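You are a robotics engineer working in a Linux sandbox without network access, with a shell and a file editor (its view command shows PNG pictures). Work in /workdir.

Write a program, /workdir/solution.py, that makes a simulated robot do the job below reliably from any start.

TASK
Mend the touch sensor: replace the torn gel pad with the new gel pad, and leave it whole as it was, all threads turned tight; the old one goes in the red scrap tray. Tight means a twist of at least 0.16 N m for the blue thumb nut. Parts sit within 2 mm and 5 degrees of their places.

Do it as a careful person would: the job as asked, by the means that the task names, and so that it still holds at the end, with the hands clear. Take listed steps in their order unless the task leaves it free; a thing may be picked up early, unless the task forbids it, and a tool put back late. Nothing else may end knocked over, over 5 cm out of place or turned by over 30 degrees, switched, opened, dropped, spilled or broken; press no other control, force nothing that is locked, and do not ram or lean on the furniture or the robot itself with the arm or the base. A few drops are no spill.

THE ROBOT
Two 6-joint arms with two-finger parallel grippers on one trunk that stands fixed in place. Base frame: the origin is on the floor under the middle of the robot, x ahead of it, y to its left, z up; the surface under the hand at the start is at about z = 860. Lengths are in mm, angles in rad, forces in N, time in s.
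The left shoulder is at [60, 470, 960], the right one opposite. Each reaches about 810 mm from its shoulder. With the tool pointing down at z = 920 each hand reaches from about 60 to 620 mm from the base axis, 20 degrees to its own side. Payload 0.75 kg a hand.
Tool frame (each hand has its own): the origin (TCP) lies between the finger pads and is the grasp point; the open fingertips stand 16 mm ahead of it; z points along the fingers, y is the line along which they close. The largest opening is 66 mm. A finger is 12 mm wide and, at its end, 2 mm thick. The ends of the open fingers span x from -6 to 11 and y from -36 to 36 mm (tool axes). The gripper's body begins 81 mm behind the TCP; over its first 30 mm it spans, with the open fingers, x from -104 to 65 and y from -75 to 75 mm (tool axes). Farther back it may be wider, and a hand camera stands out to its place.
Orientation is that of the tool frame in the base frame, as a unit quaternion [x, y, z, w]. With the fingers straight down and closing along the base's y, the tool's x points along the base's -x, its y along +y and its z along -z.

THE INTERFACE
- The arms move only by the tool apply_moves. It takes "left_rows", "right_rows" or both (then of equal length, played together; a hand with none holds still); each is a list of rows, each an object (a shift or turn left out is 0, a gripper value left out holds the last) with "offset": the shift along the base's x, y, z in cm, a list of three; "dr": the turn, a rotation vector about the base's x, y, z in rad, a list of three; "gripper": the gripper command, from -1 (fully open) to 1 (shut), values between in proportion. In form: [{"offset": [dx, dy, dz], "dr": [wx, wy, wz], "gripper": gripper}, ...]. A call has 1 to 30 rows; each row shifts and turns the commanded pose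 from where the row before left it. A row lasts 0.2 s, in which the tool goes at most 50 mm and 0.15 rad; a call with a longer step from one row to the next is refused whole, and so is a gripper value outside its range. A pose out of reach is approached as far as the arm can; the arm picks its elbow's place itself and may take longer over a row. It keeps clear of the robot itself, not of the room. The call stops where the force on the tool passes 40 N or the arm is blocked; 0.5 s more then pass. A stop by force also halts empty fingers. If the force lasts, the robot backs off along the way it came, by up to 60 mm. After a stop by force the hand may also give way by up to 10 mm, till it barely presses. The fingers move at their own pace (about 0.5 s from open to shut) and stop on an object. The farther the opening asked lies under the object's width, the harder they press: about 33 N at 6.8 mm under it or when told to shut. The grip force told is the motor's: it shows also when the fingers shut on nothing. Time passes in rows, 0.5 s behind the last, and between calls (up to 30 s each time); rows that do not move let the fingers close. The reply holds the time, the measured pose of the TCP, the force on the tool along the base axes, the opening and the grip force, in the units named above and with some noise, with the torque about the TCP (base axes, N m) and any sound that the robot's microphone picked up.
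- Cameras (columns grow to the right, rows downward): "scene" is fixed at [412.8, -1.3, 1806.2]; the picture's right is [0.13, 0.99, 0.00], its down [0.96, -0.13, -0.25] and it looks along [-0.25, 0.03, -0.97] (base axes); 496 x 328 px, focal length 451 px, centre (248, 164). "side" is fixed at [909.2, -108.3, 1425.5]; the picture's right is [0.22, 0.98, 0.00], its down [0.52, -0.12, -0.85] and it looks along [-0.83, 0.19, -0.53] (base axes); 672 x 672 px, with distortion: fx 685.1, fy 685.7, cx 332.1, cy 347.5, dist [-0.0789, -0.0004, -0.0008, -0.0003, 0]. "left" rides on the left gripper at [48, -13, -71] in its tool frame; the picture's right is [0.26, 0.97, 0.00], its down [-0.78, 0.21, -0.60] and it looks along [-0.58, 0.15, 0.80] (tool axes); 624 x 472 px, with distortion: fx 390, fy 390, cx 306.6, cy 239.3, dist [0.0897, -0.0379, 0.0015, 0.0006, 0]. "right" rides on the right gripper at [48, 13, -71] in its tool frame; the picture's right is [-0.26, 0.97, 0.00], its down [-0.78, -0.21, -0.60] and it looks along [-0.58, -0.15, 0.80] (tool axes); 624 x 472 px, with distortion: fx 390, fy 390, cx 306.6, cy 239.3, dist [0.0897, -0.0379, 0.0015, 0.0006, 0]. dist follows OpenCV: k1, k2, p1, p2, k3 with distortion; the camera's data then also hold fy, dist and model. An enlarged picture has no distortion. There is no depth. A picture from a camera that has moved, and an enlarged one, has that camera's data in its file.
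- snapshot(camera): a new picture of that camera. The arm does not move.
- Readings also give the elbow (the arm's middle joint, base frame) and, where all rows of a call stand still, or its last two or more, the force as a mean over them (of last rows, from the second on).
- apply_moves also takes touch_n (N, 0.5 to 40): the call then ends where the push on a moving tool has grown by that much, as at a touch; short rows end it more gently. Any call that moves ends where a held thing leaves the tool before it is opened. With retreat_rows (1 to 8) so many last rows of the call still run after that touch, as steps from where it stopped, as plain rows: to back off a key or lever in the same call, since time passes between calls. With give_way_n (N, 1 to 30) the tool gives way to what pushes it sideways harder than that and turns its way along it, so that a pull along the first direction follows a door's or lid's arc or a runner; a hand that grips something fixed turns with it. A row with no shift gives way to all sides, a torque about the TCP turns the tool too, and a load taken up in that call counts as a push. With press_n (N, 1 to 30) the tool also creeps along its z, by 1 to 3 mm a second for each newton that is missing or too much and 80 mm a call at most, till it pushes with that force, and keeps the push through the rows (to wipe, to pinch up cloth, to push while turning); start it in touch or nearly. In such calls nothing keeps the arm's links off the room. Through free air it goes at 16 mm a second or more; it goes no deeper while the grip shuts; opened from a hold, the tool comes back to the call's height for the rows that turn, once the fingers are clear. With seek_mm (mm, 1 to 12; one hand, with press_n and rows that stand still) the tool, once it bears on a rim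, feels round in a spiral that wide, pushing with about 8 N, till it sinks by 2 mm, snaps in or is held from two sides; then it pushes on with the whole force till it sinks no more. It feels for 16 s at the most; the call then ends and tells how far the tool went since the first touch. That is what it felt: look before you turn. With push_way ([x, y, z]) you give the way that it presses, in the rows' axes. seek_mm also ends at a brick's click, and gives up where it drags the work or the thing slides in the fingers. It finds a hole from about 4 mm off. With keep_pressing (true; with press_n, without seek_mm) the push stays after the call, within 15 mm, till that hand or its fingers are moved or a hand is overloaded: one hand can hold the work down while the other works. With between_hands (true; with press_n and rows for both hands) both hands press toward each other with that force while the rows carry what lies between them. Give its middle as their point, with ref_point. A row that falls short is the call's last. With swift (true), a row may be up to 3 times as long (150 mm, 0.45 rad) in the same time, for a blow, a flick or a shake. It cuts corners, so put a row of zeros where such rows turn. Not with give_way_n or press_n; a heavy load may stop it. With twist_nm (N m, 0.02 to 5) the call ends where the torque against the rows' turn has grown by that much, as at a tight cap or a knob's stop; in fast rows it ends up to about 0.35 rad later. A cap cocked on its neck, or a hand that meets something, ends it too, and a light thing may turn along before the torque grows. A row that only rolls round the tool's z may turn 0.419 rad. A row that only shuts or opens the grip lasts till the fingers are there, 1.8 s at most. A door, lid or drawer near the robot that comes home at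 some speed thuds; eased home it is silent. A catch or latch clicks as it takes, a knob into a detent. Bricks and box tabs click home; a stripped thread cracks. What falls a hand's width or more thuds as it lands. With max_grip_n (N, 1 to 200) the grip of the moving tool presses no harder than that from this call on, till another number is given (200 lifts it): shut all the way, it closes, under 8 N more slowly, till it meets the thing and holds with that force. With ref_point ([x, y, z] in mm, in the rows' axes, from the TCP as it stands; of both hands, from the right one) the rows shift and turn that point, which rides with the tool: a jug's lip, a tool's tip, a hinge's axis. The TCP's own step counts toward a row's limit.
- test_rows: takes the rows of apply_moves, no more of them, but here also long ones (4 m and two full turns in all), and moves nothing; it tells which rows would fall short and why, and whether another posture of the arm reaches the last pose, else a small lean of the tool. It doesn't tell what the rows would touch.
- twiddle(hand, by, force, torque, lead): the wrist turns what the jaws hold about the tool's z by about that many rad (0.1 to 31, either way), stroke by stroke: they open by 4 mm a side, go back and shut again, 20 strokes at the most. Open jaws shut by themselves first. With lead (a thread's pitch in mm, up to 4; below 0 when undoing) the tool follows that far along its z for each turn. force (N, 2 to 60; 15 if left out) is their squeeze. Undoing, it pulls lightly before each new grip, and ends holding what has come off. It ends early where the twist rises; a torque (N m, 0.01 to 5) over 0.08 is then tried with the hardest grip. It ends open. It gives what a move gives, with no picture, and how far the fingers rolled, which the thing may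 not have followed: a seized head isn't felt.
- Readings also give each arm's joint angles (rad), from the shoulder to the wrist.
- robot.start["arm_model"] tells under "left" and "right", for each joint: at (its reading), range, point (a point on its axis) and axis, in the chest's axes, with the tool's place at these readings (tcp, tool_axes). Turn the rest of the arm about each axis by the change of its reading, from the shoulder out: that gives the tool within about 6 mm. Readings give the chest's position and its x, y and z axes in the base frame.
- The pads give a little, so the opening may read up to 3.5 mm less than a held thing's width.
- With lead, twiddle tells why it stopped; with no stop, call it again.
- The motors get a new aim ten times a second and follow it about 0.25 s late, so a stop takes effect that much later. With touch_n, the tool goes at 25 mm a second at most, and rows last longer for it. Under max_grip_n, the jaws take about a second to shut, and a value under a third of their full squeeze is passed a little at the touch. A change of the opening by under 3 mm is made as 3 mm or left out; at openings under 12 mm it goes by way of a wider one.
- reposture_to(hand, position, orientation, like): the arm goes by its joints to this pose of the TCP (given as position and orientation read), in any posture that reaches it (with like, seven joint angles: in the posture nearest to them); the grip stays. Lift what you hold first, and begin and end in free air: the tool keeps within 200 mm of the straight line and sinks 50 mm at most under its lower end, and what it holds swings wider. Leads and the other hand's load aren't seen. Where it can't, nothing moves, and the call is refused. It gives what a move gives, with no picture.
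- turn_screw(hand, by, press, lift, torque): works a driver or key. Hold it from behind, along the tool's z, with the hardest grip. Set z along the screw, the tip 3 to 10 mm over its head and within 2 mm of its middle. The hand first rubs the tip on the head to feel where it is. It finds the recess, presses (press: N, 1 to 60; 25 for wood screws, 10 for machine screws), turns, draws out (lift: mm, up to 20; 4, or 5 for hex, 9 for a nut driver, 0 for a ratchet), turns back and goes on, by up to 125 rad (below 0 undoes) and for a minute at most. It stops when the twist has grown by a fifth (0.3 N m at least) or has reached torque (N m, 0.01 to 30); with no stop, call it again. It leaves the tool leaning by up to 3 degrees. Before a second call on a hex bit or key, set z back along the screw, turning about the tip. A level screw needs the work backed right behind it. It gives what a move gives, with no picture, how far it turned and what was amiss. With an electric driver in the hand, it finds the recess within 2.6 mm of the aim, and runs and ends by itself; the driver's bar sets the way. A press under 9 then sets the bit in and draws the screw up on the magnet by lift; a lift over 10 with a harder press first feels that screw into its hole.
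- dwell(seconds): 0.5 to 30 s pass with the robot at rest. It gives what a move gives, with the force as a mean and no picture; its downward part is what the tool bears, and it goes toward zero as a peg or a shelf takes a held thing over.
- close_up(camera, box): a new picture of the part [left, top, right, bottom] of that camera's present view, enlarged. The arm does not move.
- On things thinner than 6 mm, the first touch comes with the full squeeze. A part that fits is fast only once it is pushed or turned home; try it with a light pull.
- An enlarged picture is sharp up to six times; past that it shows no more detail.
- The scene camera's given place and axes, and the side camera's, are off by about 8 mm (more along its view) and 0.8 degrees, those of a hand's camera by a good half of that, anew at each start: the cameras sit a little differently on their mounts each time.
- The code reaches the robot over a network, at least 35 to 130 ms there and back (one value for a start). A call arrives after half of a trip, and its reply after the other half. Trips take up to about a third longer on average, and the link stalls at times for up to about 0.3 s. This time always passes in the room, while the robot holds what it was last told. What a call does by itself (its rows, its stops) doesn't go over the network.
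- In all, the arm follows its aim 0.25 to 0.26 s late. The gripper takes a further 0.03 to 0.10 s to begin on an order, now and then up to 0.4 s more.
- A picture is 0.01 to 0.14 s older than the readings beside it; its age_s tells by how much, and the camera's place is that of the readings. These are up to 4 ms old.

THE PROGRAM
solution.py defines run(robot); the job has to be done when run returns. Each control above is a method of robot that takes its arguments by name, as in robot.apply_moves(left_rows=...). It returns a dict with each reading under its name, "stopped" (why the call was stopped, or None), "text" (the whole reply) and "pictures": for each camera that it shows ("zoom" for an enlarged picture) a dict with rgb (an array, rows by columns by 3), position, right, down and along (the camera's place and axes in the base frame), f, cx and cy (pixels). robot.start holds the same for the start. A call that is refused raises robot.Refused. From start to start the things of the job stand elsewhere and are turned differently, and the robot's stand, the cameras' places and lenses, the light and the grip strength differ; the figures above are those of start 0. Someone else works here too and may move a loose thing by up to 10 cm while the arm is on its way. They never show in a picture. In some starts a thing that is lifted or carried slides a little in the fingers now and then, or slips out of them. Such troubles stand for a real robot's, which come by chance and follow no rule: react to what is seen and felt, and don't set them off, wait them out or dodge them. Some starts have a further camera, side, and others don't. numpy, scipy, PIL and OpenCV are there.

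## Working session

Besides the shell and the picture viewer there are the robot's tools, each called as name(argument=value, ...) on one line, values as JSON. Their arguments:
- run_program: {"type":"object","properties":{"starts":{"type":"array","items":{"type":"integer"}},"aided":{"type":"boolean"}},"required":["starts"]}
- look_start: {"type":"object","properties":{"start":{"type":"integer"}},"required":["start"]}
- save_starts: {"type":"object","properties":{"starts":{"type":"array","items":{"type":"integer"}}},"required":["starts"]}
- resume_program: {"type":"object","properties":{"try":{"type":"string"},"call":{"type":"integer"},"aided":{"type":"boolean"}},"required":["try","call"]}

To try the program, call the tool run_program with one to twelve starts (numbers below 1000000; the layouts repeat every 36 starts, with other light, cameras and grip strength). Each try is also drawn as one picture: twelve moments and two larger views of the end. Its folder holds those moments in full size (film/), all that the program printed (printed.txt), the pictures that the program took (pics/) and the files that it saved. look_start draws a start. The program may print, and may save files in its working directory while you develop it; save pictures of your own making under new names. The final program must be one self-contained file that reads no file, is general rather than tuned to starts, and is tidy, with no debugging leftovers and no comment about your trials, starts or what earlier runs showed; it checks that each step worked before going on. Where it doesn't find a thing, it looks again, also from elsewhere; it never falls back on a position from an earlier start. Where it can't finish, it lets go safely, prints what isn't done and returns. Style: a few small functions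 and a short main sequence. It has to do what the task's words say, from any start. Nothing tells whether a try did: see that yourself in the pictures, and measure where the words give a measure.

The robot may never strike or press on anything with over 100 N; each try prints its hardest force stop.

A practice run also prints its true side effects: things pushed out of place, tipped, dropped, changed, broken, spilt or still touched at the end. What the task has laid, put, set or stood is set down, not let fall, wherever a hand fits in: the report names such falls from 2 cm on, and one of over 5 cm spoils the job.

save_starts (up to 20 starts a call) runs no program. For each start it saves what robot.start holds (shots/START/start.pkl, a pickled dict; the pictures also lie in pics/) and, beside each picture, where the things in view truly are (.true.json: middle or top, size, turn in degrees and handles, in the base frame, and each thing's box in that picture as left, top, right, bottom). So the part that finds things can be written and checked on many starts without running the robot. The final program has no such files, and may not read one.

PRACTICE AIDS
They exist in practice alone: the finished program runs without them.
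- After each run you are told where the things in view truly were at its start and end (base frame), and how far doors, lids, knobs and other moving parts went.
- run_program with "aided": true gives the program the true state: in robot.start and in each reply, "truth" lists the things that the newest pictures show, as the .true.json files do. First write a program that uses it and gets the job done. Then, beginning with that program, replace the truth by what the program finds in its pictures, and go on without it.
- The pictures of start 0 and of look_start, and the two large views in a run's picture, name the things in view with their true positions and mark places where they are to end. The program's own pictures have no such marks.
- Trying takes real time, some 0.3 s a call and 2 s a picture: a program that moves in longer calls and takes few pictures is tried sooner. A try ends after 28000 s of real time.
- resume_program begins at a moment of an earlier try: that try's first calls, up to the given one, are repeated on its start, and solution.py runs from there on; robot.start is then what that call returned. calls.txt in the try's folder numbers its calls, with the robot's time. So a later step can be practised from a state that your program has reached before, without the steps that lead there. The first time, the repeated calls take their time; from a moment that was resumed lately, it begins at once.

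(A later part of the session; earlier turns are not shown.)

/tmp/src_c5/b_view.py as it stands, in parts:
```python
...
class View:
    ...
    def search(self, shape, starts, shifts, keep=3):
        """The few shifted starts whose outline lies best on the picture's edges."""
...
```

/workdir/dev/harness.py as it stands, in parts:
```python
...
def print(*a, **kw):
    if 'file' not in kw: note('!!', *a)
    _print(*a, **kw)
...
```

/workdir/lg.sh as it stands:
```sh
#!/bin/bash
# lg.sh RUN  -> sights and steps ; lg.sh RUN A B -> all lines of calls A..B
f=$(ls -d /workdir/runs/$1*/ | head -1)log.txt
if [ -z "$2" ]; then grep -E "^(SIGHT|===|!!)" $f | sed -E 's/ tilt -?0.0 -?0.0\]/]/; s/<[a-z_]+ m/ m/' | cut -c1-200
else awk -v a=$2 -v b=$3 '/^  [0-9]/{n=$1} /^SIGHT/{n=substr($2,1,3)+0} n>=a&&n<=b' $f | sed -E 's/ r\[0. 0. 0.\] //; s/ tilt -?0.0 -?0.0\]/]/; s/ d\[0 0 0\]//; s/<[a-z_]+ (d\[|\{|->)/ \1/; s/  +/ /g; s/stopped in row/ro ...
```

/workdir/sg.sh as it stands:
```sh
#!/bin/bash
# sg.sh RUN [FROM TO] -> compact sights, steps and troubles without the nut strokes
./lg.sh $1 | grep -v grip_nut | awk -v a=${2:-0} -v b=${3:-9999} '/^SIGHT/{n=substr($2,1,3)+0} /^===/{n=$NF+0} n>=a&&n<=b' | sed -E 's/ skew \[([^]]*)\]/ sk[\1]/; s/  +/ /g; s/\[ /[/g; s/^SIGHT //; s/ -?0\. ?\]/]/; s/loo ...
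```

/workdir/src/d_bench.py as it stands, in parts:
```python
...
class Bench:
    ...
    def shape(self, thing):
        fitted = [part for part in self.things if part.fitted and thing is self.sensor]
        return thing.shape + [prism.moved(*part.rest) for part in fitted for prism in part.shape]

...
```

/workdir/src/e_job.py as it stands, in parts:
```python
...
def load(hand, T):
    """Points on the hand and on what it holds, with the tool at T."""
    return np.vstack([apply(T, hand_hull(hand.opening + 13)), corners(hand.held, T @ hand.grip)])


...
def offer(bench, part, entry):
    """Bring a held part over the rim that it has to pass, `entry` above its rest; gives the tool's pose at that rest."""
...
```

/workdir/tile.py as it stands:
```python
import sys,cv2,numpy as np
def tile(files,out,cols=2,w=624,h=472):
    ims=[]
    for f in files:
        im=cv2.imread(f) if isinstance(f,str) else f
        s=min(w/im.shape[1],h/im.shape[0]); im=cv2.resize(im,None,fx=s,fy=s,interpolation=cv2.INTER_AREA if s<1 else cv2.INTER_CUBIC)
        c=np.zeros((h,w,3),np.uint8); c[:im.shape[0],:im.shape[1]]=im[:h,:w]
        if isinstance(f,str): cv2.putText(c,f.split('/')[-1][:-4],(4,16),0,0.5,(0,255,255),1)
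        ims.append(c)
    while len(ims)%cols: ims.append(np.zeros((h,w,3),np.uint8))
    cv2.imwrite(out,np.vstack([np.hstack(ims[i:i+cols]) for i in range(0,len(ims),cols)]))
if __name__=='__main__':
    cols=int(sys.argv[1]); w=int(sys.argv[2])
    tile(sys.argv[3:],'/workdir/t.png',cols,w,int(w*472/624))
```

View /workdir/t.png

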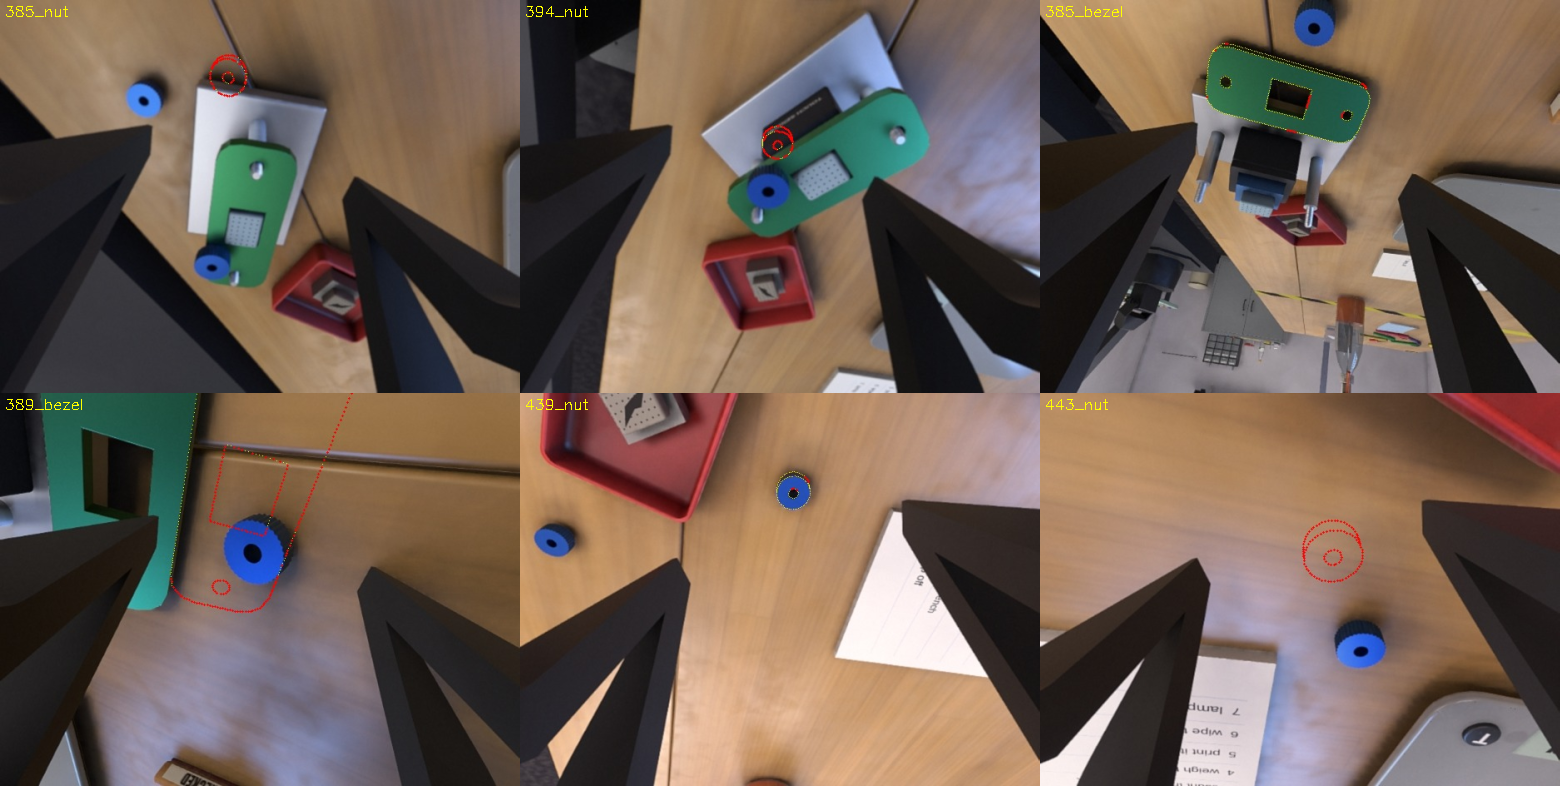

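```bash
cd /workdir && ./sg.sh 026_start79 330 999 | cut -c1-160 | head -60; ./sg.sh 026_start92 255 999 | cut -c1-150 | head -14
```

```text
331_tray look<rr m [0.99, 0.72] [292.9 -192.1 -0.5 yaw 90.1] moved [-0.9 -7. -0.5] sk[-0.2 -0.5]
333_torn_pad look<rr m [0.86] [279.4 -28.9 0.4 yaw 119.0] moved [-3.9 -6.7 2. ] sk[-0.1 -0.8]
337_torn_pad rr<take m [0.85] [280.6 -29.5 1.8 yaw 119.1] moved [1.1 -0.6 1.4] sk[-0.1 -0.8]
349_tray look<scrap m [0.72, 0.76] [291.3 -191.5 -0.8 yaw 90.1] moved [-1.6 0.6 -0.3] sk[-0.1 -0.8] grip [-1.1 -0. 25.9] tilt [0.2 0.7]
360_torn_pad set_down<scrap m [0.88] [291.1 -191.0 5.4 yaw 50.7] moved [-0.9 0.1 0.5] sk[-0.4 -0.8]
=== STEP 5 fit the new pad (call 360)
365_new_pad look<rr m [0.99] [412.8 152.5 -0.0 yaw 48.9] moved [-2.2 2.3] sk[-2. -1. 0.]
369_new_pad rr<take m [0.06] [412.8 152.5 -0.0 yaw 48.9] moved [0. 0.] sk[-2. -1. 0.]
!! Trouble: the new pad is not where it was
376_new_pad look<rr m [0.14, 0.97] [454.4 76.5 -0.1 yaw 45.2] moved [41.6 -76. -0.1] sk[-2.1 -1.]
378_new_pad look<rr m [1.0] [457.6 76.8 -1.5 yaw 45.4] moved [3.2 0.3 -1.4] sk[-2.3 -1.]
382_new_pad rr<take m [0.92] [460.3 77.2 -0.6 yaw 45.1] moved [2.7 0.4 0.9] sk[-2.2 -0.9]
394_sensor look<offer m [0.82, 0.92] [337.4 85.1 -2.6 yaw 113.2] moved [-1.7 -1.8 -1.1] sk[-1.5 -1.5] grip [0.5 -0.1 26.3] tilt [-0.4 0.6]
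398_sensor offer<fit m [0.71, 0.96] [339.4 86.6 -1.6 yaw 112.8] moved [1.9 1.5 1. ] sk[-2. -1.3] grip [0.5 -0.3 26.4] tilt [-0.3 0.6]
404_sensor offer<fit m [0.76, 0.95] [339.4 86.9 -1.6 yaw 112.8] moved [0.1 0.3] sk[-1.9 -1.3 0. ] grip [0.4 -0.2 26.6] tilt [-0.3 0.5]
414_sensor fit<attempt m [0.74] [339.1 86.6 -1.3 yaw 112.8] moved [-0.3 -0.3 0.2] sk[-1.8 -1.4]
414_seat new pad m 0.9 0.94 off [-0.3 -0.7 0.4] tilt [0. 0.7]
=== STEP 6 put the bezel on (call 414)
418_bezel look<rr m [0.98] [347.3 258.5 -1.5 yaw -170.4] moved [2.2 -2.4 -0.2] sk[-1.8 -1.8]
422_bezel rr<take m [0.97] [345.8 261.5 -1.9 yaw -170.8] moved [-1.5 3. -0.4] sk[-2.1 -1.8]
424_bezel rr<take m [0.99] [345.2 261.1 -1.2 yaw -170.8] moved [-0.6 -0.4 0.7] sk[-2.1 -1.8]
442_sensor look<offer m [0.82, 0.78] [337.0 84.8 -1.7 yaw 113.0] moved [-2.1 -1.9 -0.3] sk[-1.5 -1.6] grip [0.3 0. 17.6] tilt [0.1 1.1]
446_sensor offer<fit m [0.96, 0.74] [340.7 85.3 -3.0 yaw 112.7] moved [3.8 0.6 -1.3] sk[-1.4 -1.7] grip [0.4 -0.1 17.2] tilt [-0.1 1.5]
452_sensor offer<fit m [0.91, 0.72] [341.4 84.7 -2.6 yaw 112.7] moved [0.7 -0.6 0.4] sk[-1.4 -2.2] grip [0.3 -0.1 17.2] tilt [-0.3 1.9]
471_bezel set_down<park m [0.99] [345.2 263.6 -1.5 yaw -169.9] moved [-0.2 -0.1 -1. ] sk[-2. -1.7]
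!! Trouble: the bezel does not go in
478_bezel look<rr m [0.97] [347.4 261.1 -1.6 yaw -169.5] moved [2.2 -2.5 -0.1] sk[-1.9 -1.8]
482_bezel rr<take m [0.95] [345.7 263.9 -1.7 yaw -169.9] moved [-1.7 2.7 -0.1] sk[-2.2 -1.8]
484_bezel rr<take m [0.98] [345.3 263.6 -1.0 yaw -169.9] moved [-0.4 -0.3 0.7] sk[-2.2 -1.8]
495_sensor look<offer m [0.85, 0.84] [336.3 85.9 -1.7 yaw 113.0] moved [-5.1 1.2 0.9] sk[-1.5 -1.6] grip [-0.5 0.1 19.1] tilt [-2.9 0.4]
499_sensor offer<fit m [0.91, 0.85] [339.2 86.8 -3.2 yaw 112.7] moved [2.9 0.9 -1.5] sk[-1.5 -1.4] grip [0.8 -0.1 18.3] tilt [-2.6 1.4]
511_sensor offer<fit m [0.92, 0.82] [339.3 87.5 -2.5 yaw 112.3] moved [0.1 0.7 0.6] sk[-1.4 -1.5] grip [0.6 -0.1 18.3] tilt [-2.7 1.5]
530_bezel set_down<park m [0.96] [334.4 250.0 -1.0 yaw 96.0] moved [1.8 -0. 0.9] sk[-1.2 -1.2]
!! Trouble: the bezel does not go in
537_bezel look<rr m [0.99] [333.7 248.5 -2.9 yaw 96.6] moved [-0.8 -1.5 -1.9] sk[-2.1 -1.3]
541_bezel rr<take m [0.94] [334.9 250.3 -1.0 yaw 96.0] moved [1.2 1.8 1.9] sk[-1.5 -1.]
543_bezel rr<take m [0.93] [334.7 250.4 -1.1 yaw 96.0] moved [-0.1 0.1 -0.1] sk[-1.3 -1.]
555_sensor look<offer m [0.84, 0.81] [335.9 86.0 -1.4 yaw 112.9] moved [-3.5 -1.5 1.1] sk[-1.5 -1.7] grip [-0.6 0. 19.3] tilt [-4.1 0.7]
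559_sensor offer<fit m [0.93, 0.93] [338.6 87.0 -2.9 yaw 112.8] moved [2.7 1. -1.5] sk[-1.8 -1.4] grip [0.5 -0.1 18.6] tilt [-3.7 1.3]
564_sensor offer<fit m [0.9, 0.9] [338.7 86.9 -3.3 yaw 112.6] moved [0.1 -0.1 -0.3] sk[-1.7 -1.4] grip [0.6 -0.1 18.6] tilt [-3.7 1.2]
578_sensor fit<attempt m [0.76] [338.9 88.0 -2.3 yaw 112.9] moved [0.3 1.1 1. ] sk[-1. -1.4]
578_seat bezel m 0.95 0.95 off [-0. -0.1 -0.1] tilt [0.1 0.5]
=== STEP 7 put the first nut on (call 578)
583_nut look<rr m [0.97] [396.4 214.8 -6.5 yaw -47.0] moved [1. 0.2 -5.2] sk[-1.1 -1.4]
587_nut rr<take m [1.0] [396.1 214.4 -1.6 yaw -42.7] moved [-0.3 -0.4 4.8] sk[-1.1 -1.3]
599_sensor look<offer m [0.99, 0.71] [338.3 86.0 -1.5 yaw 113.3] moved [-0.6 -2. 0.8] sk[-0.5 -2.2] grip [1.6 0.1 19.5] tilt [-1. 0.]
602_sensor offer<start_nut m [0.97, 0.69] [340.2 88.3 -2.2 yaw 113.1] moved [1.9 2.3 -0.8] sk[-0.3 -1.9] grip [1.6 0.1 19.5] tilt [-1.1 -0.1]
606_sensor offer<start_nut m [0.97, 0.67] [339.4 88.4 -1.9 yaw 113.0] moved [-0.8 0.1 0.3] sk[-0.3 -1.8] grip [1.6 0.1 19.4] tilt [-1.1 -0.2]
=== STEP 8 put the second nut on (call 626)
630_nut look<rr m [0.84] [289.7 176.9 -4.1 yaw -43.2] moved [2.6 -1.8 -2. ] sk[-0.2 -1.8]
634_nut rr<take m [0.95] [287.9 178.8 -2.9 yaw -43.7] moved [-1.8 1.9 1.2] sk[-0.2 -1.8]
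636_nut rr<take m [0.97] [287.5 178.9 -2.0 yaw -48.8] moved [-0.4 0. 0.9] sk[-0.3 -1.7]
652_sensor look<offer m [0.94, 0.8] [336.1 84.8 -2.8 yaw 113.1] moved [-3.3 -3.7 -0.9] sk[-0.9 -1.4] grip [-1.9 -0. 18.8] tilt [2.7 -0.1]
654_sensor offer<start_nut m [0.93, 0.7] [335.1 85.1 -3.0 yaw 113.3] moved [-1. 0.4 -0.2] sk[-1.2 -1.3] grip [-1.8 0. 18.6] tilt [2.7 -0.3]
663_sensor offer<start_nut m [0.97, 0.73] [334.6 85.0 -2.8 yaw 113.1] moved [-0.5 -0.1 0.2] sk[-1.3 -1.4] grip [-1.7 -0. 18.5] tilt [2.6 -0.3]
!! Trouble: the nut has not caught the thread
678_sensor look<offer m [0.29] [334.6 85.0 -2.8 yaw 113.1] moved [0. 0.] sk[-1.3 -1.4 0. ] grip [-1.7 -0. 18.5] tilt [2.6 -0.3]
!! Trouble: the nut is not seen in the fingers
690_nut look<rr m [0.34] [289.7 140.0 0.0 yaw -4.2] moved [0. 0.] sk[-1.3 -1.4 0. ]
!! Trouble: the nut is not where it was
263_nut set_down<park m [0.98] [365.7 276.8 0.1 yaw -28.5] moved [-1. 0.4 -1.1] sk[0.4 1.2]
=== STEP 3 take the bezel off (call 263)
268_sensor look<rr m [0.88] [352.1 100.9 2.3 yaw 97.6] moved [2.3 -0.6 0.3] sk[0.9 1.7]
272_sensor rr<take m [0.91] [349.8 100.9 1.8 yaw 97.6] moved [-2.3 -0. -0.5] sk[0.2 1.8]
290_bezel set_down<park m [1.0] [498.7 252.0 0.2 yaw 153.5] moved [-0.2 -0.3 -0.4] sk[-0.4 1.8]
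=== STEP 4 put the torn pad in the tray (call 290)
295_sensor look<rr m [0.87] [350.6 99.8 2.2 yaw 97.5] moved [0.8 -1.1 0.3] sk[0.2 1.7]
299_sensor rr<take m [0.85] [348.9 99.7 2.1 yaw 97.6] moved [-1.8 -0.1] sk[-0.3 1.7 -0. ]
!! Trouble: something is in the way of the left hand
!! Trouble: something is in the way of the left hand
!! Trouble: something is in the way of the left hand
!! Trouble: something is in the way of the left hand
!! Trouble: something is in the way of the left hand
!! Not done: put the torn pad in the tray
```

```bash
cd /workdir && ./lg.sh 026_start79 446 464 175 | grep -v SIGHT; echo; ./lg.sh 026_start79 654 678 185 | grep -v SIGHT; echo; ./lg.sh 026_start92 303 320 170| grep -v SIGHT
```

```text
 447 t537 l offer<fit d[0. 0. 0.] r[ 0. 0. -0.1] -> p[339.4 81.9 114.4] z[0.7 2.5] q-0.23 f[ 0.1 -0.9 0.9] tz0.00 w43.1 g32.7 
 448 t538 l glide<offer d[ 1. 2.1 -10.1] -> p[338.4 83.2 101.6] z[0.6 2.8] q-0.23 f[ 0.8 -1.4 1.1] tz0.04 w43.1 g32.9 
 449 t539 l glide<offer d[ 1.7 1.2 -4. ] -> p[339.8 83.8 98.4] z[0.7 2.6] q-0.23 f[ 1. -1.8 1.3] tz0.00 w43.1 g32.9 
 450 t540 l glide<offer d[ 0.7 0.7 -3.7] -> p[340.8 84.4 95.8] z[0.7 2.5] q-0.23 f[ 0.5 -1.1 1.7] tz-0.01 w43.1 g33.1 
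 451 t540 l glide<offer d[ 0. 0.3 -0.9] -> p[341.3 85.1 94.4] z[0.7 2.5] q-0.23 f[ 0.8 -1.1 1.1] tz0.03 w43.1 g32.8 
 453 t541 l offer<fit d[0. 0. 0.] r[ 0. 0. -0.1] -> p[341.3 85.5 93.7] z[0.7 2.6] q-0.23 f[ 0.9 -1.4 1.7] tz-0.02 w43.1 g33.3 
 454 t542 l glide<offer d[ 0. -0.7 -5.8] -> p[341.5 85. 89.5] z[0.7 2.5] q-0.23 f[ 1.9 -1.2 1.3] tz0.00 w43.1 g32.8 
 455 t543 l glide<offer d[-0.1 -0.4 -4. ] -> p[342.1 84.2 85.3] z[0.7 2.5] q-0.23 f[1.6 0. 1. ] tz-0.01 w43.1 g32.7 
 456 t544 l glide<offer d[-0.5 0.2 -2. ] -> p[341.9 84.6 83.4] z[0.7 2.5] q-0.23 f[ 0.5 -0.2 2.4] tz0.05 w43.1 g32.6 
 457 t545 l touch_down<fit d[ 0. 0. -36.9]{'touch_n': 5} -> p[341.7 84.8 80.3] z[0.8 2.2] q-0.23 f[ 1.5 -1.6 1.4] tz-0.04 w43.1 g33.1 row 4 the force on the tool changed by as
 458 t546 l touch_down<fit d[ 0. 0. -33.8]{'touch_n': 5} -> p[341.7 84.9 80.3] z[0.8 2.2] q-0.23 f[-0.3 0.1 1. ] tz0.01 w43.1 g32.7 row 3 the force on the tool changed by as m
 459 t563 l fit<attempt d[0. 0. 0.]{'press_n': 8, 'seek_mm': 4} -> p[335.7 88. 75.3] z[2. 2.] q-0.21 f[ 3.3 -3. 13.1] tz0.09 w43.1 g32.8 the left tool went since the first tou
 460 t565 l touch_down<fit d[ 0. 0. -28.8]{'touch_n': 5} -> p[335.7 87.8 75.3] z[2.2 1.6] q-0.21 f[-1.5 2.5 0.9] tz0.00 w43.1 g32.8 row 3 the force on the tool changed by as m
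 461 t567 l move<rise d[ 0. 0. 55.7] r[-1. -0.9 -0.1] -> p[335.8 88. 119.8] z[2.1 1.9] q-0.21 f[ 0.8 -0.2 -4. ] tz0.02 w43.1 g32.5 
 462 t568 l roll<travel d[0. 0. 0.] r[-2.2 -1.6 57.7] -> p[335.9 88.6 127.4] z[3.7 3.2] q0.80 f[-2.5 4.3 -3.5] tz-0.01 w43.1 g32.9 
 463 t570 l move<travel d[ 8.4 175.6 -2.4] r[ 0.6 2.4 19.9] -> p[344.5 262.9 128.9] z[0.1 4.6] q0.85 f[ 4. -3.9 0.2] tz0.00 w43.1 g33.0 
 464 t572 l move<travel d[ -0.2 1.3 -114.6] -> p[344.7 264. 21.4] z[0.8 3.7] q0.86 f[-0.4 -0.8 1.7] tz0.03 w43.1 g32.6 

 655 t794 l offer<start_nut d[0. 0. 0.] r[0. 0. 0.2] -> p[318.9 121.7 113.3] z[-4.3 0.9] q1.31 f[ 1.1 -1.4 1.4] tz-0.03 w19.8 g32.6 
 656 t795 l glide<offer d[-0.7 1.7 -8.8] -> p[319.2 123.4 104.6] z[-4.2 0.8] q1.30 f[ 0.7 -0.8 1.7] tz-0.06 w19.8 g32.4 
 657 t796 l glide<offer d[-0.9 0.5 -4.5] -> p[318.4 124.4 100. ] z[-4.3 0.9] q1.30 f[ 2. -1.7 0.9] tz0.01 w19.8 g32.9 
 658 t797 l glide<offer d[-0.3 -0.2 -4. ] -> p[318.7 124.2 97. ] z[-4.1 0.8] q1.30 f[ 0.5 -1. 2.1] tz-0.01 w19.8 g33.6 
 659 t798 l glide<offer d[-0.6 0. -0.4] -> p[318. 124.9 94.6] z[-4.3 0.9] q1.30 f[ 1.7 -1.3 2.2] tz0.03 w19.8 g33.3 
 660 t798 l glide<offer d[-0.1 -0.5 0. ] -> p[317.9 124.9 94.4] z[-4.3 0.9] q1.30 f[ 1. -0.7 1.3] tz0.00 w19.8 g32.8 
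 661 t799 l glide<offer d[ 0. -0.5 0. ] -> p[317.8 124.9 94.3] z[-4.4 1. ] q1.30 f[0.7 0. 0.8] tz0.02 w19.8 g32.8 
 662 t800 l glide<offer d[ 0.1 -0.5 0. ] -> p[317.7 124.9 93.4] z[-4.3 1.1] q1.30 f[-2.6 2.4 0.4] tz-0.02 w19.8 g33.3 
 664 t801 l offer<start_nut d[0. 0. 0.] r[0. 0. 0.1] -> p[317.7 124.9 93.4] z[-4.3 1.1] q1.30 f[-1.6 2.2 0.1] tz-0.02 w19.8 g32.8 
 665 t802 l glide<offer d[-0.1 -0.5 -5.1] -> p[318.2 123. 90.6] z[-4.3 0.9] q1.30 f[-0.1 -0.8 2.1] tz-0.02 w19.8 g33.6 
 666 t802 l glide<offer d[-0.4 0.8 -4. ] -> p[318.1 123.1 87.1] z[-4.2 0.8] q1.30 f[-0.2 -1.1 2.1] tz-0.03 w19.8 g33.1 
 667 t803 l glide<offer d[-0.4 0.7 -1.6] -> p[317.9 123.4 85.6] z[-4.2 0.8] q1.30 f[1.6 0.1 2.5] tz-0.05 w19.8 g32.8 
 668 t804 l glide<offer d[-0.2 0.5 -0.8] -> p[317.8 123.6 84.7] z[-4.2 0.8] q1.30 f[ 1.3 -1.2 0.9] tz-0.02 w19.8 g33.5 
 669 t805 l touch_down<start_nut d[ 0. 0. -23.]{'touch_n': 5} -> p[317. 124.7 79.8] z[-4.4 1.1] q1.30 f[-1.2 1.7 -4. ] tz-0.04 w19.8 g33.3 row 4 the force on the tool changed by as much
 670 t810 l roll<stroke d[ 0. 0. -5.] r[ -10.7 2.2 -237.5] -> p[318.8 124.8 78.2] z[-1.7 0. ] q-2.82 f[ 2.8 -2.9 6.9] tz0.02 w19.8 g33.0 
 671 t811 l jaws<shut_on<comes_off{'max_grip_n': 2} -> p[318.7 124.8 78.1] z[-1.7 -0.1] q-2.83 f[ 2.3 -2.6 3.3] tz0.00 w20.7 g4.5 
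 672 t814 l comes_off<start_nut d[ 0. 0. 25.] -> p[315. 127.3 88.2] z[-3.1 1.3] q-2.82 f[-0.3 1.6 -5.7] tz-0.02 w20.9 g2.7 
 673 t815 l jaws<shut_on<comes_off{'max_grip_n': 200} -> p[315. 127.2 88.7] z[-3.1 1.3] q-2.82 f[ -0.8 1.8 -11.6] tz0.03 w19.8 g29.5 
!! Trouble: the nut has not caught the thread
 675 t817 l move<rise d[ 0. 0. 42.1] r[0.7 0.5 0.3] -> p[315.1 124.3 127.5] z[-3.6 1.9] q-2.82 f[-0.1 0.3 -2.1] tz0.03 w0.0 g25.7 row 3 the held thing left the tool; the commanded pose 
 676 t820 l roll<travel d[0. 0. 0.] r[ 15.1 -8.2 240.8] -> p[315.3 123.3 127.4] z[-5.4 2.6] q1.38 f[ 1.5 -2.2 1.3] tz0.05 w0.0 g25.7 
 677 t821 l move<travel d[-17.5 -15.9 4.8] r[-0.2 -3.8 -4.1] -> p[297.7 105.8 125.4] z[-2.3 3.3] q1.39 f[ 3. -5.2 1.3] tz0.01 w0.0 g25.7 
!! Trouble: the nut is not seen in the fingers

 303 t385 l glide<reach_round d[-0.4 -0.3 -4.1] -> p[348.9 100.1 67.1] z[ 0.3 -1. ] q-0.53 f[ 0.9 -0.2 2.2] tz0.00 w43.1 g0.1 
 304 t386 l glide<reach_round d[ 0. -0.3 -4. ] -> p[349. 99.6 62.9] z[ 0.3 -1. ] q-0.53 f[ 0.6 -0.5 1.8] tz-0.05 w43.1 g0.0 
 305 t387 l reach_round<take d[0. 0. 2.] -> p[349. 99.6 62.6] z[ 0.3 -1. ] q-0.53 f[-1.7 3.2 -1.1] tz-0.01 w43.1 g0.0 
 306 t388 l jaws<shut_on<lift{'max_grip_n': 200} -> p[350.1 99.6 63. ] z[ 0.6 -0.9] q-0.53 f[-1.6 3. -0.1] tz-0.02 w28.8 g33.1 
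 307 t390 l lift<take d[ 0. 0. 35.] -> p[347.4 100.3 83.2] z[-0.5 0.5] q-0.53 f[ 0.5 -0.6 -2.8] tz0.02 w28.8 g33.2 
 308 t392 l move<rise d[ 0. 0. 47.8] r[1.9 1.4 0.3] -> p[347.5 99.4 142.8] z[-1.2 1.1] q-0.53 f[-4.1 4.2 -2.4] tz-0.01 w28.8 g33.0 
 309 t395 l move<travel d[ 61.5 -406.4 -17.8] r[-72. -58.3 -23.1] -> p[ 401.6 -246.8 115.1] z[ 25.6 -49.3] q-0.63 f[0.7 0.2 0.8] tz-0.02 w28.8 g32.6 
 310 t396 l move<travel d[ 7.4 -60.2 -84. ] r[3.1 1.4 0. ] -> p[ 401.6 -247.3 113.1] z[ 25.7 -49.3] q-0.63 f[-0.3 -0.3 -0.1] tz0.01 w28.8 g33.3 
 311 t397 l glide<set_down d[ 5.2 -41.8 -43. ] -> p[ 401.8 -247.7 112.4] z[ 25.7 -49.3] q-0.62 f[-0.9 -1.5 -0.5] tz0.04 w28.8 g32.6 
 312 t398 l glide<set_down d[ 5. -41.5 -42.7] -> p[ 400.3 -248.4 113. ] z[ 25.4 -49.5] q-0.63 f[-0.4 -0.3 1. ] tz0.00 w28.8 g33.3 
!! Trouble: something is in the way of the left hand
 314 t400 l move<rise d[ 0. 0. 18.2] r[-7.8 0.5 2.8] -> p[ 402.2 -251.8 130. ] z[ 28. -49.4] q-0.30 f[-0.9 -1.8 0.8] tz0.04 w28.8 g33.0 
 316 t403 l roll<travel d[0. 0. 0.] r[ 17.3 -33.8 3. ] -> p[ 400.7 -250.3 107.5] z[ 32.9 -46.6] q-0.02 f[-0.7 -3.4 -7. ] tz0.14 w28.8 g32.6 
 317 t404 l move<travel d[ 8.3 -56.7 17.5] r[-11.8 32.3 -4.5] -> p[ 398.7 -252.2 133.9] z[ 32.3 -47.2] q-0.24 f[1. 3.7 3.9] tz-0.13 w28.8 g33.0 
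 318 t405 l move<travel d[ 10.3 -54.8 -102.8] r[3.2 1.4 0.1] -> p[ 399.2 -252. 131.2] z[ 32.4 -47.1] q-0.21 f[0.4 2. 2.8] tz0.09 w28.8 g33.2 
 319 t406 l glide<set_down d[ 6.8 -38.5 -52.1] -> p[ 399.3 -252.4 128.1] z[ 32.4 -47.1] q-0.22 f[1.2 2.3 3.9] tz0.10 w28.8 g33.3 
 320 t407 l glide<set_down d[ 6.8 -38.2 -50.5] -> p[ 400.1 -252.1 122.8] z[ 32.6 -46.9] q-0.16 f[-0.1 -0.3 -1.2] tz0.12 w28.8 g33.0 
!! Trouble: something is in the way of the left hand
```

```bash
cd /workdir && python3 tile.py 3 520 runs/026_start79/{452_sensor,511_sensor,564_sensor,663_sensor,678_sensor}.jpg runs/026_start92/290_bezel.jpg
```

```text
(no output)
```

View /workdir/t.png

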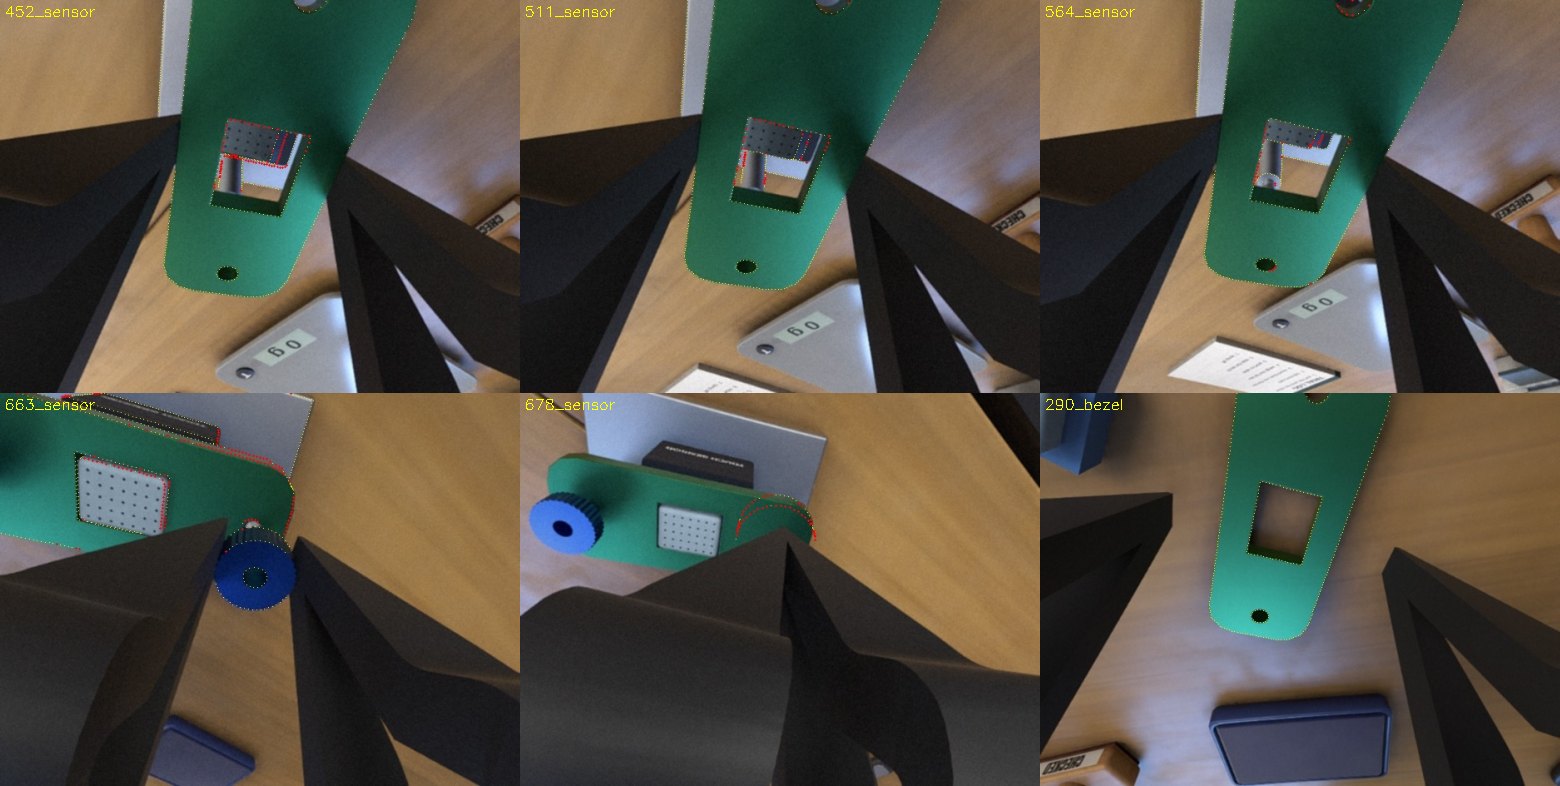

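```bash
cd /workdir && ./sg.sh 026_start106 335 999 | cut -c1-170 | head -40; ./lg.sh 026_start106 358 378 150 | grep -v SIGHT | grep -v glide | head -12; ./lg.sh 026_start99 205 300 170 | grep -A1 -B3 "comes_off.*25" | head -8
```

```text
335_new_pad set_down<park m [1.0] [416.1 -59.8 4.3 yaw -131.2] moved [-0.2 -0.5 0.2] sk[-4.3 -2.4]
340_new_pad look<rr m [0.98] [411.3 -53.4 0.2 yaw -131.6] moved [-4.8 6.4 -4. ] sk[-1.7 0.8]
343_new_pad rr<take m [0.93] [412.5 -53.8 0.3 yaw -131.6] moved [1.3 -0.4] sk[-1.8 0.6 -0. ]
356_sensor look<offer m [0.81, 0.92] [311.4 223.7 0.8 yaw 63.3] moved [0.1 1.1 0.9] sk[-1.4 0.5] grip [3.6 0.7 23.4] tilt [-17.1 -4. ]
367_new_pad set_down<park m [0.91] [419.4 -59.5 0.2 yaw -100.8] moved [1.8 3.2 -3.6] sk[-1.5 0.3]
!! Trouble: the new pad has slid in the fingers
376_new_pad look<rr m [1.0] [423.1 -67.2 2.8 yaw -99.5] moved [3.7 -7.7 2.6] sk[-4.3 -2.4]
379_new_pad rr<take m [0.98] [422.9 -65.8 3.4 yaw -100.2] moved [-0.2 1.4 0.6] sk[-4.3 -2.4]
397_new_pad set_down<park m [0.97] [414.3 -61.3 3.6 yaw -87.5] moved [0.2 -0.1 -0.2] sk[-4.3 -2.5]
404_new_pad look<rr m [0.99] [410.1 -56.2 0.1 yaw -87.9] moved [-4.2 5.1 -3.5] sk[-1.5 0.3]
407_new_pad rr<take m [0.95] [410.4 -54.0 -2.1 yaw -88.2] moved [0.3 2.2 -2.2] sk[-1.5 0.1]
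419_sensor look<offer m [0.79, 0.92] [311.3 224.0 0.7 yaw 63.3] moved [-0.1 0.2] sk[-1.4 0.4 -0. ] grip [2.7 2.6 24.7] tilt [-10. -15.]
430_new_pad set_down<park m [0.86] [414.0 -60.3 0.3 yaw -102.4] moved [-2. 0.6 -2.1] sk[-1.5 0.3]
!! Trouble: the new pad has slid in the fingers
439_new_pad look<rr m [1.0] [417.7 -68.4 3.2 yaw -100.9] moved [3.8 -8.1 2.8] sk[-4.3 -2.3]
443_new_pad rr<take m [0.0] [417.7 -68.4 3.2 yaw -100.9] moved [0. 0.] sk[-4.3 -2.3 -0. ]
!! Trouble: the new pad is not where it was
450_new_pad look<rr m [0.1, 0.98] [389.4 -159.0 5.8 yaw -101.3] moved [-28.4 -90.6 2.6] sk[-4.1 -2.5]
452_new_pad look<rr m [0.97] [386.7 -157.8 4.6 yaw -102.0] moved [-2.7 1.2 -1.1] sk[-4.3 -2.3]
456_new_pad rr<take m [0.98] [388.4 -157.3 3.3 yaw -103.0] moved [1.7 0.5 -1.3] sk[-4.2 -2.2]
477_new_pad set_down<park m [1.0] [414.6 -61.0 4.2 yaw -132.7] moved [0.5 0.1 -1.2] sk[-4. -2.2]
482_new_pad look<rr m [0.97] [410.6 -55.7 0.7 yaw -132.9] moved [-4. 5.3 -3.5] sk[-1.7 0.3]
485_new_pad rr<take m [0.93] [411.4 -54.8 0.4 yaw -132.9] moved [0.8 0.9 -0.4] sk[-1.9 0.2]
497_sensor look<offer m [0.77, 0.91] [311.4 223.9 0.9 yaw 63.3] moved [0.1 -0. 0.2] sk[-1.4 0.4] grip [3.1 0.6 22.6] tilt [-17.8 -3.7]
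507_new_pad set_down<park m [0.91] [420.3 -61.0 0.3 yaw -102.0] moved [1.2 4.1 -3.8] sk[-1.5 0.2]
!! Trouble: the new pad has slid in the fingers
!! Not done: fit the new pad
=== END (call 510)
 358 t482 l move<travel d[ 3.9 -7.8 -95.4] r[7.6 5.2 0.2] -> p[416. -55.4 23.3] z[ 13. -15.7] q0.81 f[-4.8 8.4 -0.4] tz-0.02 w35.2 g32.6 
 361 t486 l touch_down<set_down d[ 0. 0. -28.4]{'touch_n': 5} -> p[415.5 -55.5 12.1] z[ 13.1 -15.9] q0.81 f[-5.1 7.1 -1.5] tz0.03 w35.2 g32.6 row 9 th
 362 t488 l touch_down<set_down d[ 0. 0. -22.7]{'touch_n': 5} -> p[416.8 -57.3 10.8] z[ 13.4 -16.4] q0.81 f[-1.7 2.4 1.5] tz-0.02 w35.2 g32.9 row 7 th
 363 t490 l touch_down<set_down d[ 0. 0. -21.4]{'touch_n': 5} -> p[416. -57.1 10.7] z[ 13.1 -16.3] q0.81 f[-2. 2.5 1.4] tz-0.04 w35.2 g32.5 row 6 the 
 364 t491 l jaws<open_up<let_go{'max_grip_n': 200} -> p[415.2 -55.8 10.2] z[ 12.9 -15.9] q0.82 f[-2. 3. -1.4] tz0.00 w48.0 g0.0 
 365 t492 l open_up<let_go d[-7.1 9.9 32.8] -> p[409.2 -47. 33.3] z[ 12.6 -15.3] q0.82 f[ 5.9 -9.2 -1.2] tz0.03 w48.0 g0.0 
 366 t493 l jaws<open_up -> p[408.6 -45.7 32.7] z[ 12.5 -15. ] q0.81 f[ 4.3 -6.4 -1.3] tz-0.02 w66.0 g0.1 
!! Trouble: the new pad has slid in the fingers
 369 t496 l move<rise d[ 0. 0. 97.9] r[-5.2 -4.3 0. ] -> p[409.8 -49. 126.8] z[ 16.1 -19.1] q0.82 f[ 3. -3.5 -1.2] tz0.00 w66.0 g0.1 
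 371 t498 r jaws<reach_round -> p[ 257.6 -471.8 273.7] z[-2.7 4.4] q-0.05 f[ 1.1 -0.3 0.6] tz-0.01 w65.8 g0.1 
 372 t499 l roll<travel d[0. 0. 0.] r[ 13.5 -17.2 -41.4] -> p[408.1 -50.6 130.3] z[ 15.7 -20. ] q-0.01 f[ 6.5 -10.5 2.9] tz-0.01 w66.0 g0.0 
 373 t504 l move<travel d[-148.1 520.6 123.7] r[12.7 25.6 56.7] -> p[261.3 471.4 273. ] z[0. 1.3] q0.00 f[ 1. 0.4 -2.6] tz-0.02 w66.0 g0.1 
 232 t314 l jaws<shut_on<grip_nut{'max_grip_n': 200} -> p[277.1 89.4 87.5] z[-4.3 -1.3] q-2.56 f[ 0.2 -1.2 4.1] tz0.01 w21.3 g32.9 
 233 t317 l roll<stroke d[0. 0. 0.] r[ 16.2 11.3 290.3] -> p[275.2 88.8 87.4] z[-3.3 -1. ] q2.52 f[-3.3 2.2 1.7] tz0.03 w21.3 g32.8 
 234 t318 l jaws<shut_on<comes_off{'max_grip_n': 2} -> p[275.5 89. 87.3] z[-3.3 -0.9] q2.53 f[-0.6 0.7 2.1] tz0.01 w22.0 g4.7 
 235 t321 l comes_off<undo d[ 0. 0. 25.] -> p[276.5 90.8 102.8] z[-3.9 0.3] q2.54 f[ 0. 1.2 -1.9] tz0.03 w15.0 g0.1 row 9 the held thing left the tool; the commanded pose
 236 t322 l jaws<open_up<comes_off{'max_grip_n': 200} -> p[276.6 90.8 102.8] z[-3.9 0.3] q2.54 f[ 1.4 0.4 -0.4] tz-0.02 w28.3 g0.0 
```

```bash
cd /workdir && cat > dev/ins.py <<'EOF'
import sys, re, glob
for d in sorted(glob.glob(f'/workdir/runs/{sys.argv[1]}*')):
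    out=[]; step=''
    for l in open(d+'/log.txt'):
        if l.startswith('=== STEP'): step=l.split()[2]; out.append('|'+step) if step in '5678' else None
        m=re.search(r'-> p\[ *(\S+) +(\S+) +(\S+?) *\]',l)
        if m and ('touch_down<fit' in l or 'seek_mm' in l or 'touch_down<start_nut' in l or 'stroke<start_nut' in l):
            out.append(('S' if 'seek_mm' in l else 'r' if 'stroke' in l else '')+'%.0f'%(float(m[3])-z0))
        m=re.search(r'^SIGHT \d+_sensor offer.*?\] \[\S+ \S+ (\S+) yaw.* grip \[ *\S+ +\S+ +(\S+?) *\]',l)
        if m: z0=float(m[1])+float(m[2])-16+{'5':50,'6':66}.get(step,74)
    print(d[-9:], ' '.join(out))
EOF
python3 dev/ins.py 026; python3 dev/ins.py 025
```

```text
_start100 |5 5 5 S-0 0 |6 10 -0 |7 5 r4 |8 7 r6
_start106 |5
6_start73 |5 0 |6 14 14 14 S-1 -1 |7
6_start74 |5 1 |6 16 16 S0 0 |7 6 r5 |8 5 r4
6_start77 |5 7 S1 1 |6 -2 |7 6 r5 |8 4 r3
6_start79 |5 5 0 |6 16 16 S11 11 15 15 S11 11 12 12 S1 1 |7 6 r5 |8 6 r4
6_start84 |5 4 0 |6 15 15 S15 15 14 S9 10 12 11 -3 |7 5 r4 |8 5 r5
6_start86 |5 0 |6 8 -1 |7 6 r5 |8 5 r4
6_start91 |5 7 7 S1 1 |6 -1 |7 6 r6 |8 6 r5
6_start92 
6_start96 |5 1 |6
6_start99 
5_start39 |5 1 |6 15 S15 15 16 S-1 -1 |7 5 r4 |8 4 r4
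5_start48 
5_start50 |5 4 4 S3 3
5_start70 |5 6 6 S-0 -0 |6 14 10 10 S-0 -0 |7 5 r4 |8 5 r5
```

```bash
cd /workdir && ./sg.sh 026_start99 | grep nut_ | head -3;  ./sg.sh 026_start99 | grep _nut | head; ls runs/026_start99/film; python3 - <<'EOF'
import pickle, numpy as np
s=pickle.load(open('/workdir/shots/0/start.pkl','rb'))
m=s['arm_model']['left']
for k in ('at','range','point','axis','tcp'): print(k, np.round(m[k],2).tolist())
import cv2,glob
fs=sorted(glob.glob('/workdir/runs/026_start99/pics/*left.png'))[-6:-5]+sorted(glob.glob('/workdir/runs/026_start99/film/*'))[-2:]
ims=[cv2.imread(f) for f in fs]; print(fs,[i.shape for i in ims])
cv2.imwrite('/workdir/t.png',np.hstack([cv2.resize(i,None,fx=520/i.shape[0],fy=520/i.shape[0]) for i in ims]))
EOF
```

```text
137_nut set_down<park m [0.97] [382.1 142.9 1.4 yaw -40.5] moved [1.2 0. -0.4] sk[3.9 0.9]
00_0s.png
01_22s.png
02_47s.png
03_69s.png
04_94s.png
05_119s.png
06_143s.png
07_178s.png
08_224s.png
09_278s.png
10_343s.png
11_422s.png
at [0.67, -0.01, 0.0, 1.51, 0.0, 1.66, 0.67]
range [[-3.05, 3.05], [-1.82, 1.22], [0.0, 0.0], [0.03, 3.11], [-3.05, 3.05], [-1.83, 2.2], [-3.05, 3.05]]
point [[60.0, 470.0, -48.0], [60.0, 470.0, 0.0], [60.0, 470.0, 0.0], [103.7, 435.1, 300.7], [259.5, 310.6, 315.6], [337.4, 248.4, 323.1], [336.1, 249.2, 218.3]]
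axis [[0.0, 0.0, -1.0], [0.62, 0.78, 0.0], [0.0, 0.0, 0.0], [0.62, 0.78, 0.0], [-0.78, 0.62, -0.07], [0.62, 0.78, -0.0], [0.01, -0.01, 1.0]]
tcp [335.0, 250.0, 123.3]
['/workdir/runs/026_start99/pics/300_left.png', '/workdir/runs/026_start99/film/10_343s.png', '/workdir/runs/026_start99/film/11_422s.png'] [(472, 624, 3), (400, 640, 3), (400, 640, 3)]
```

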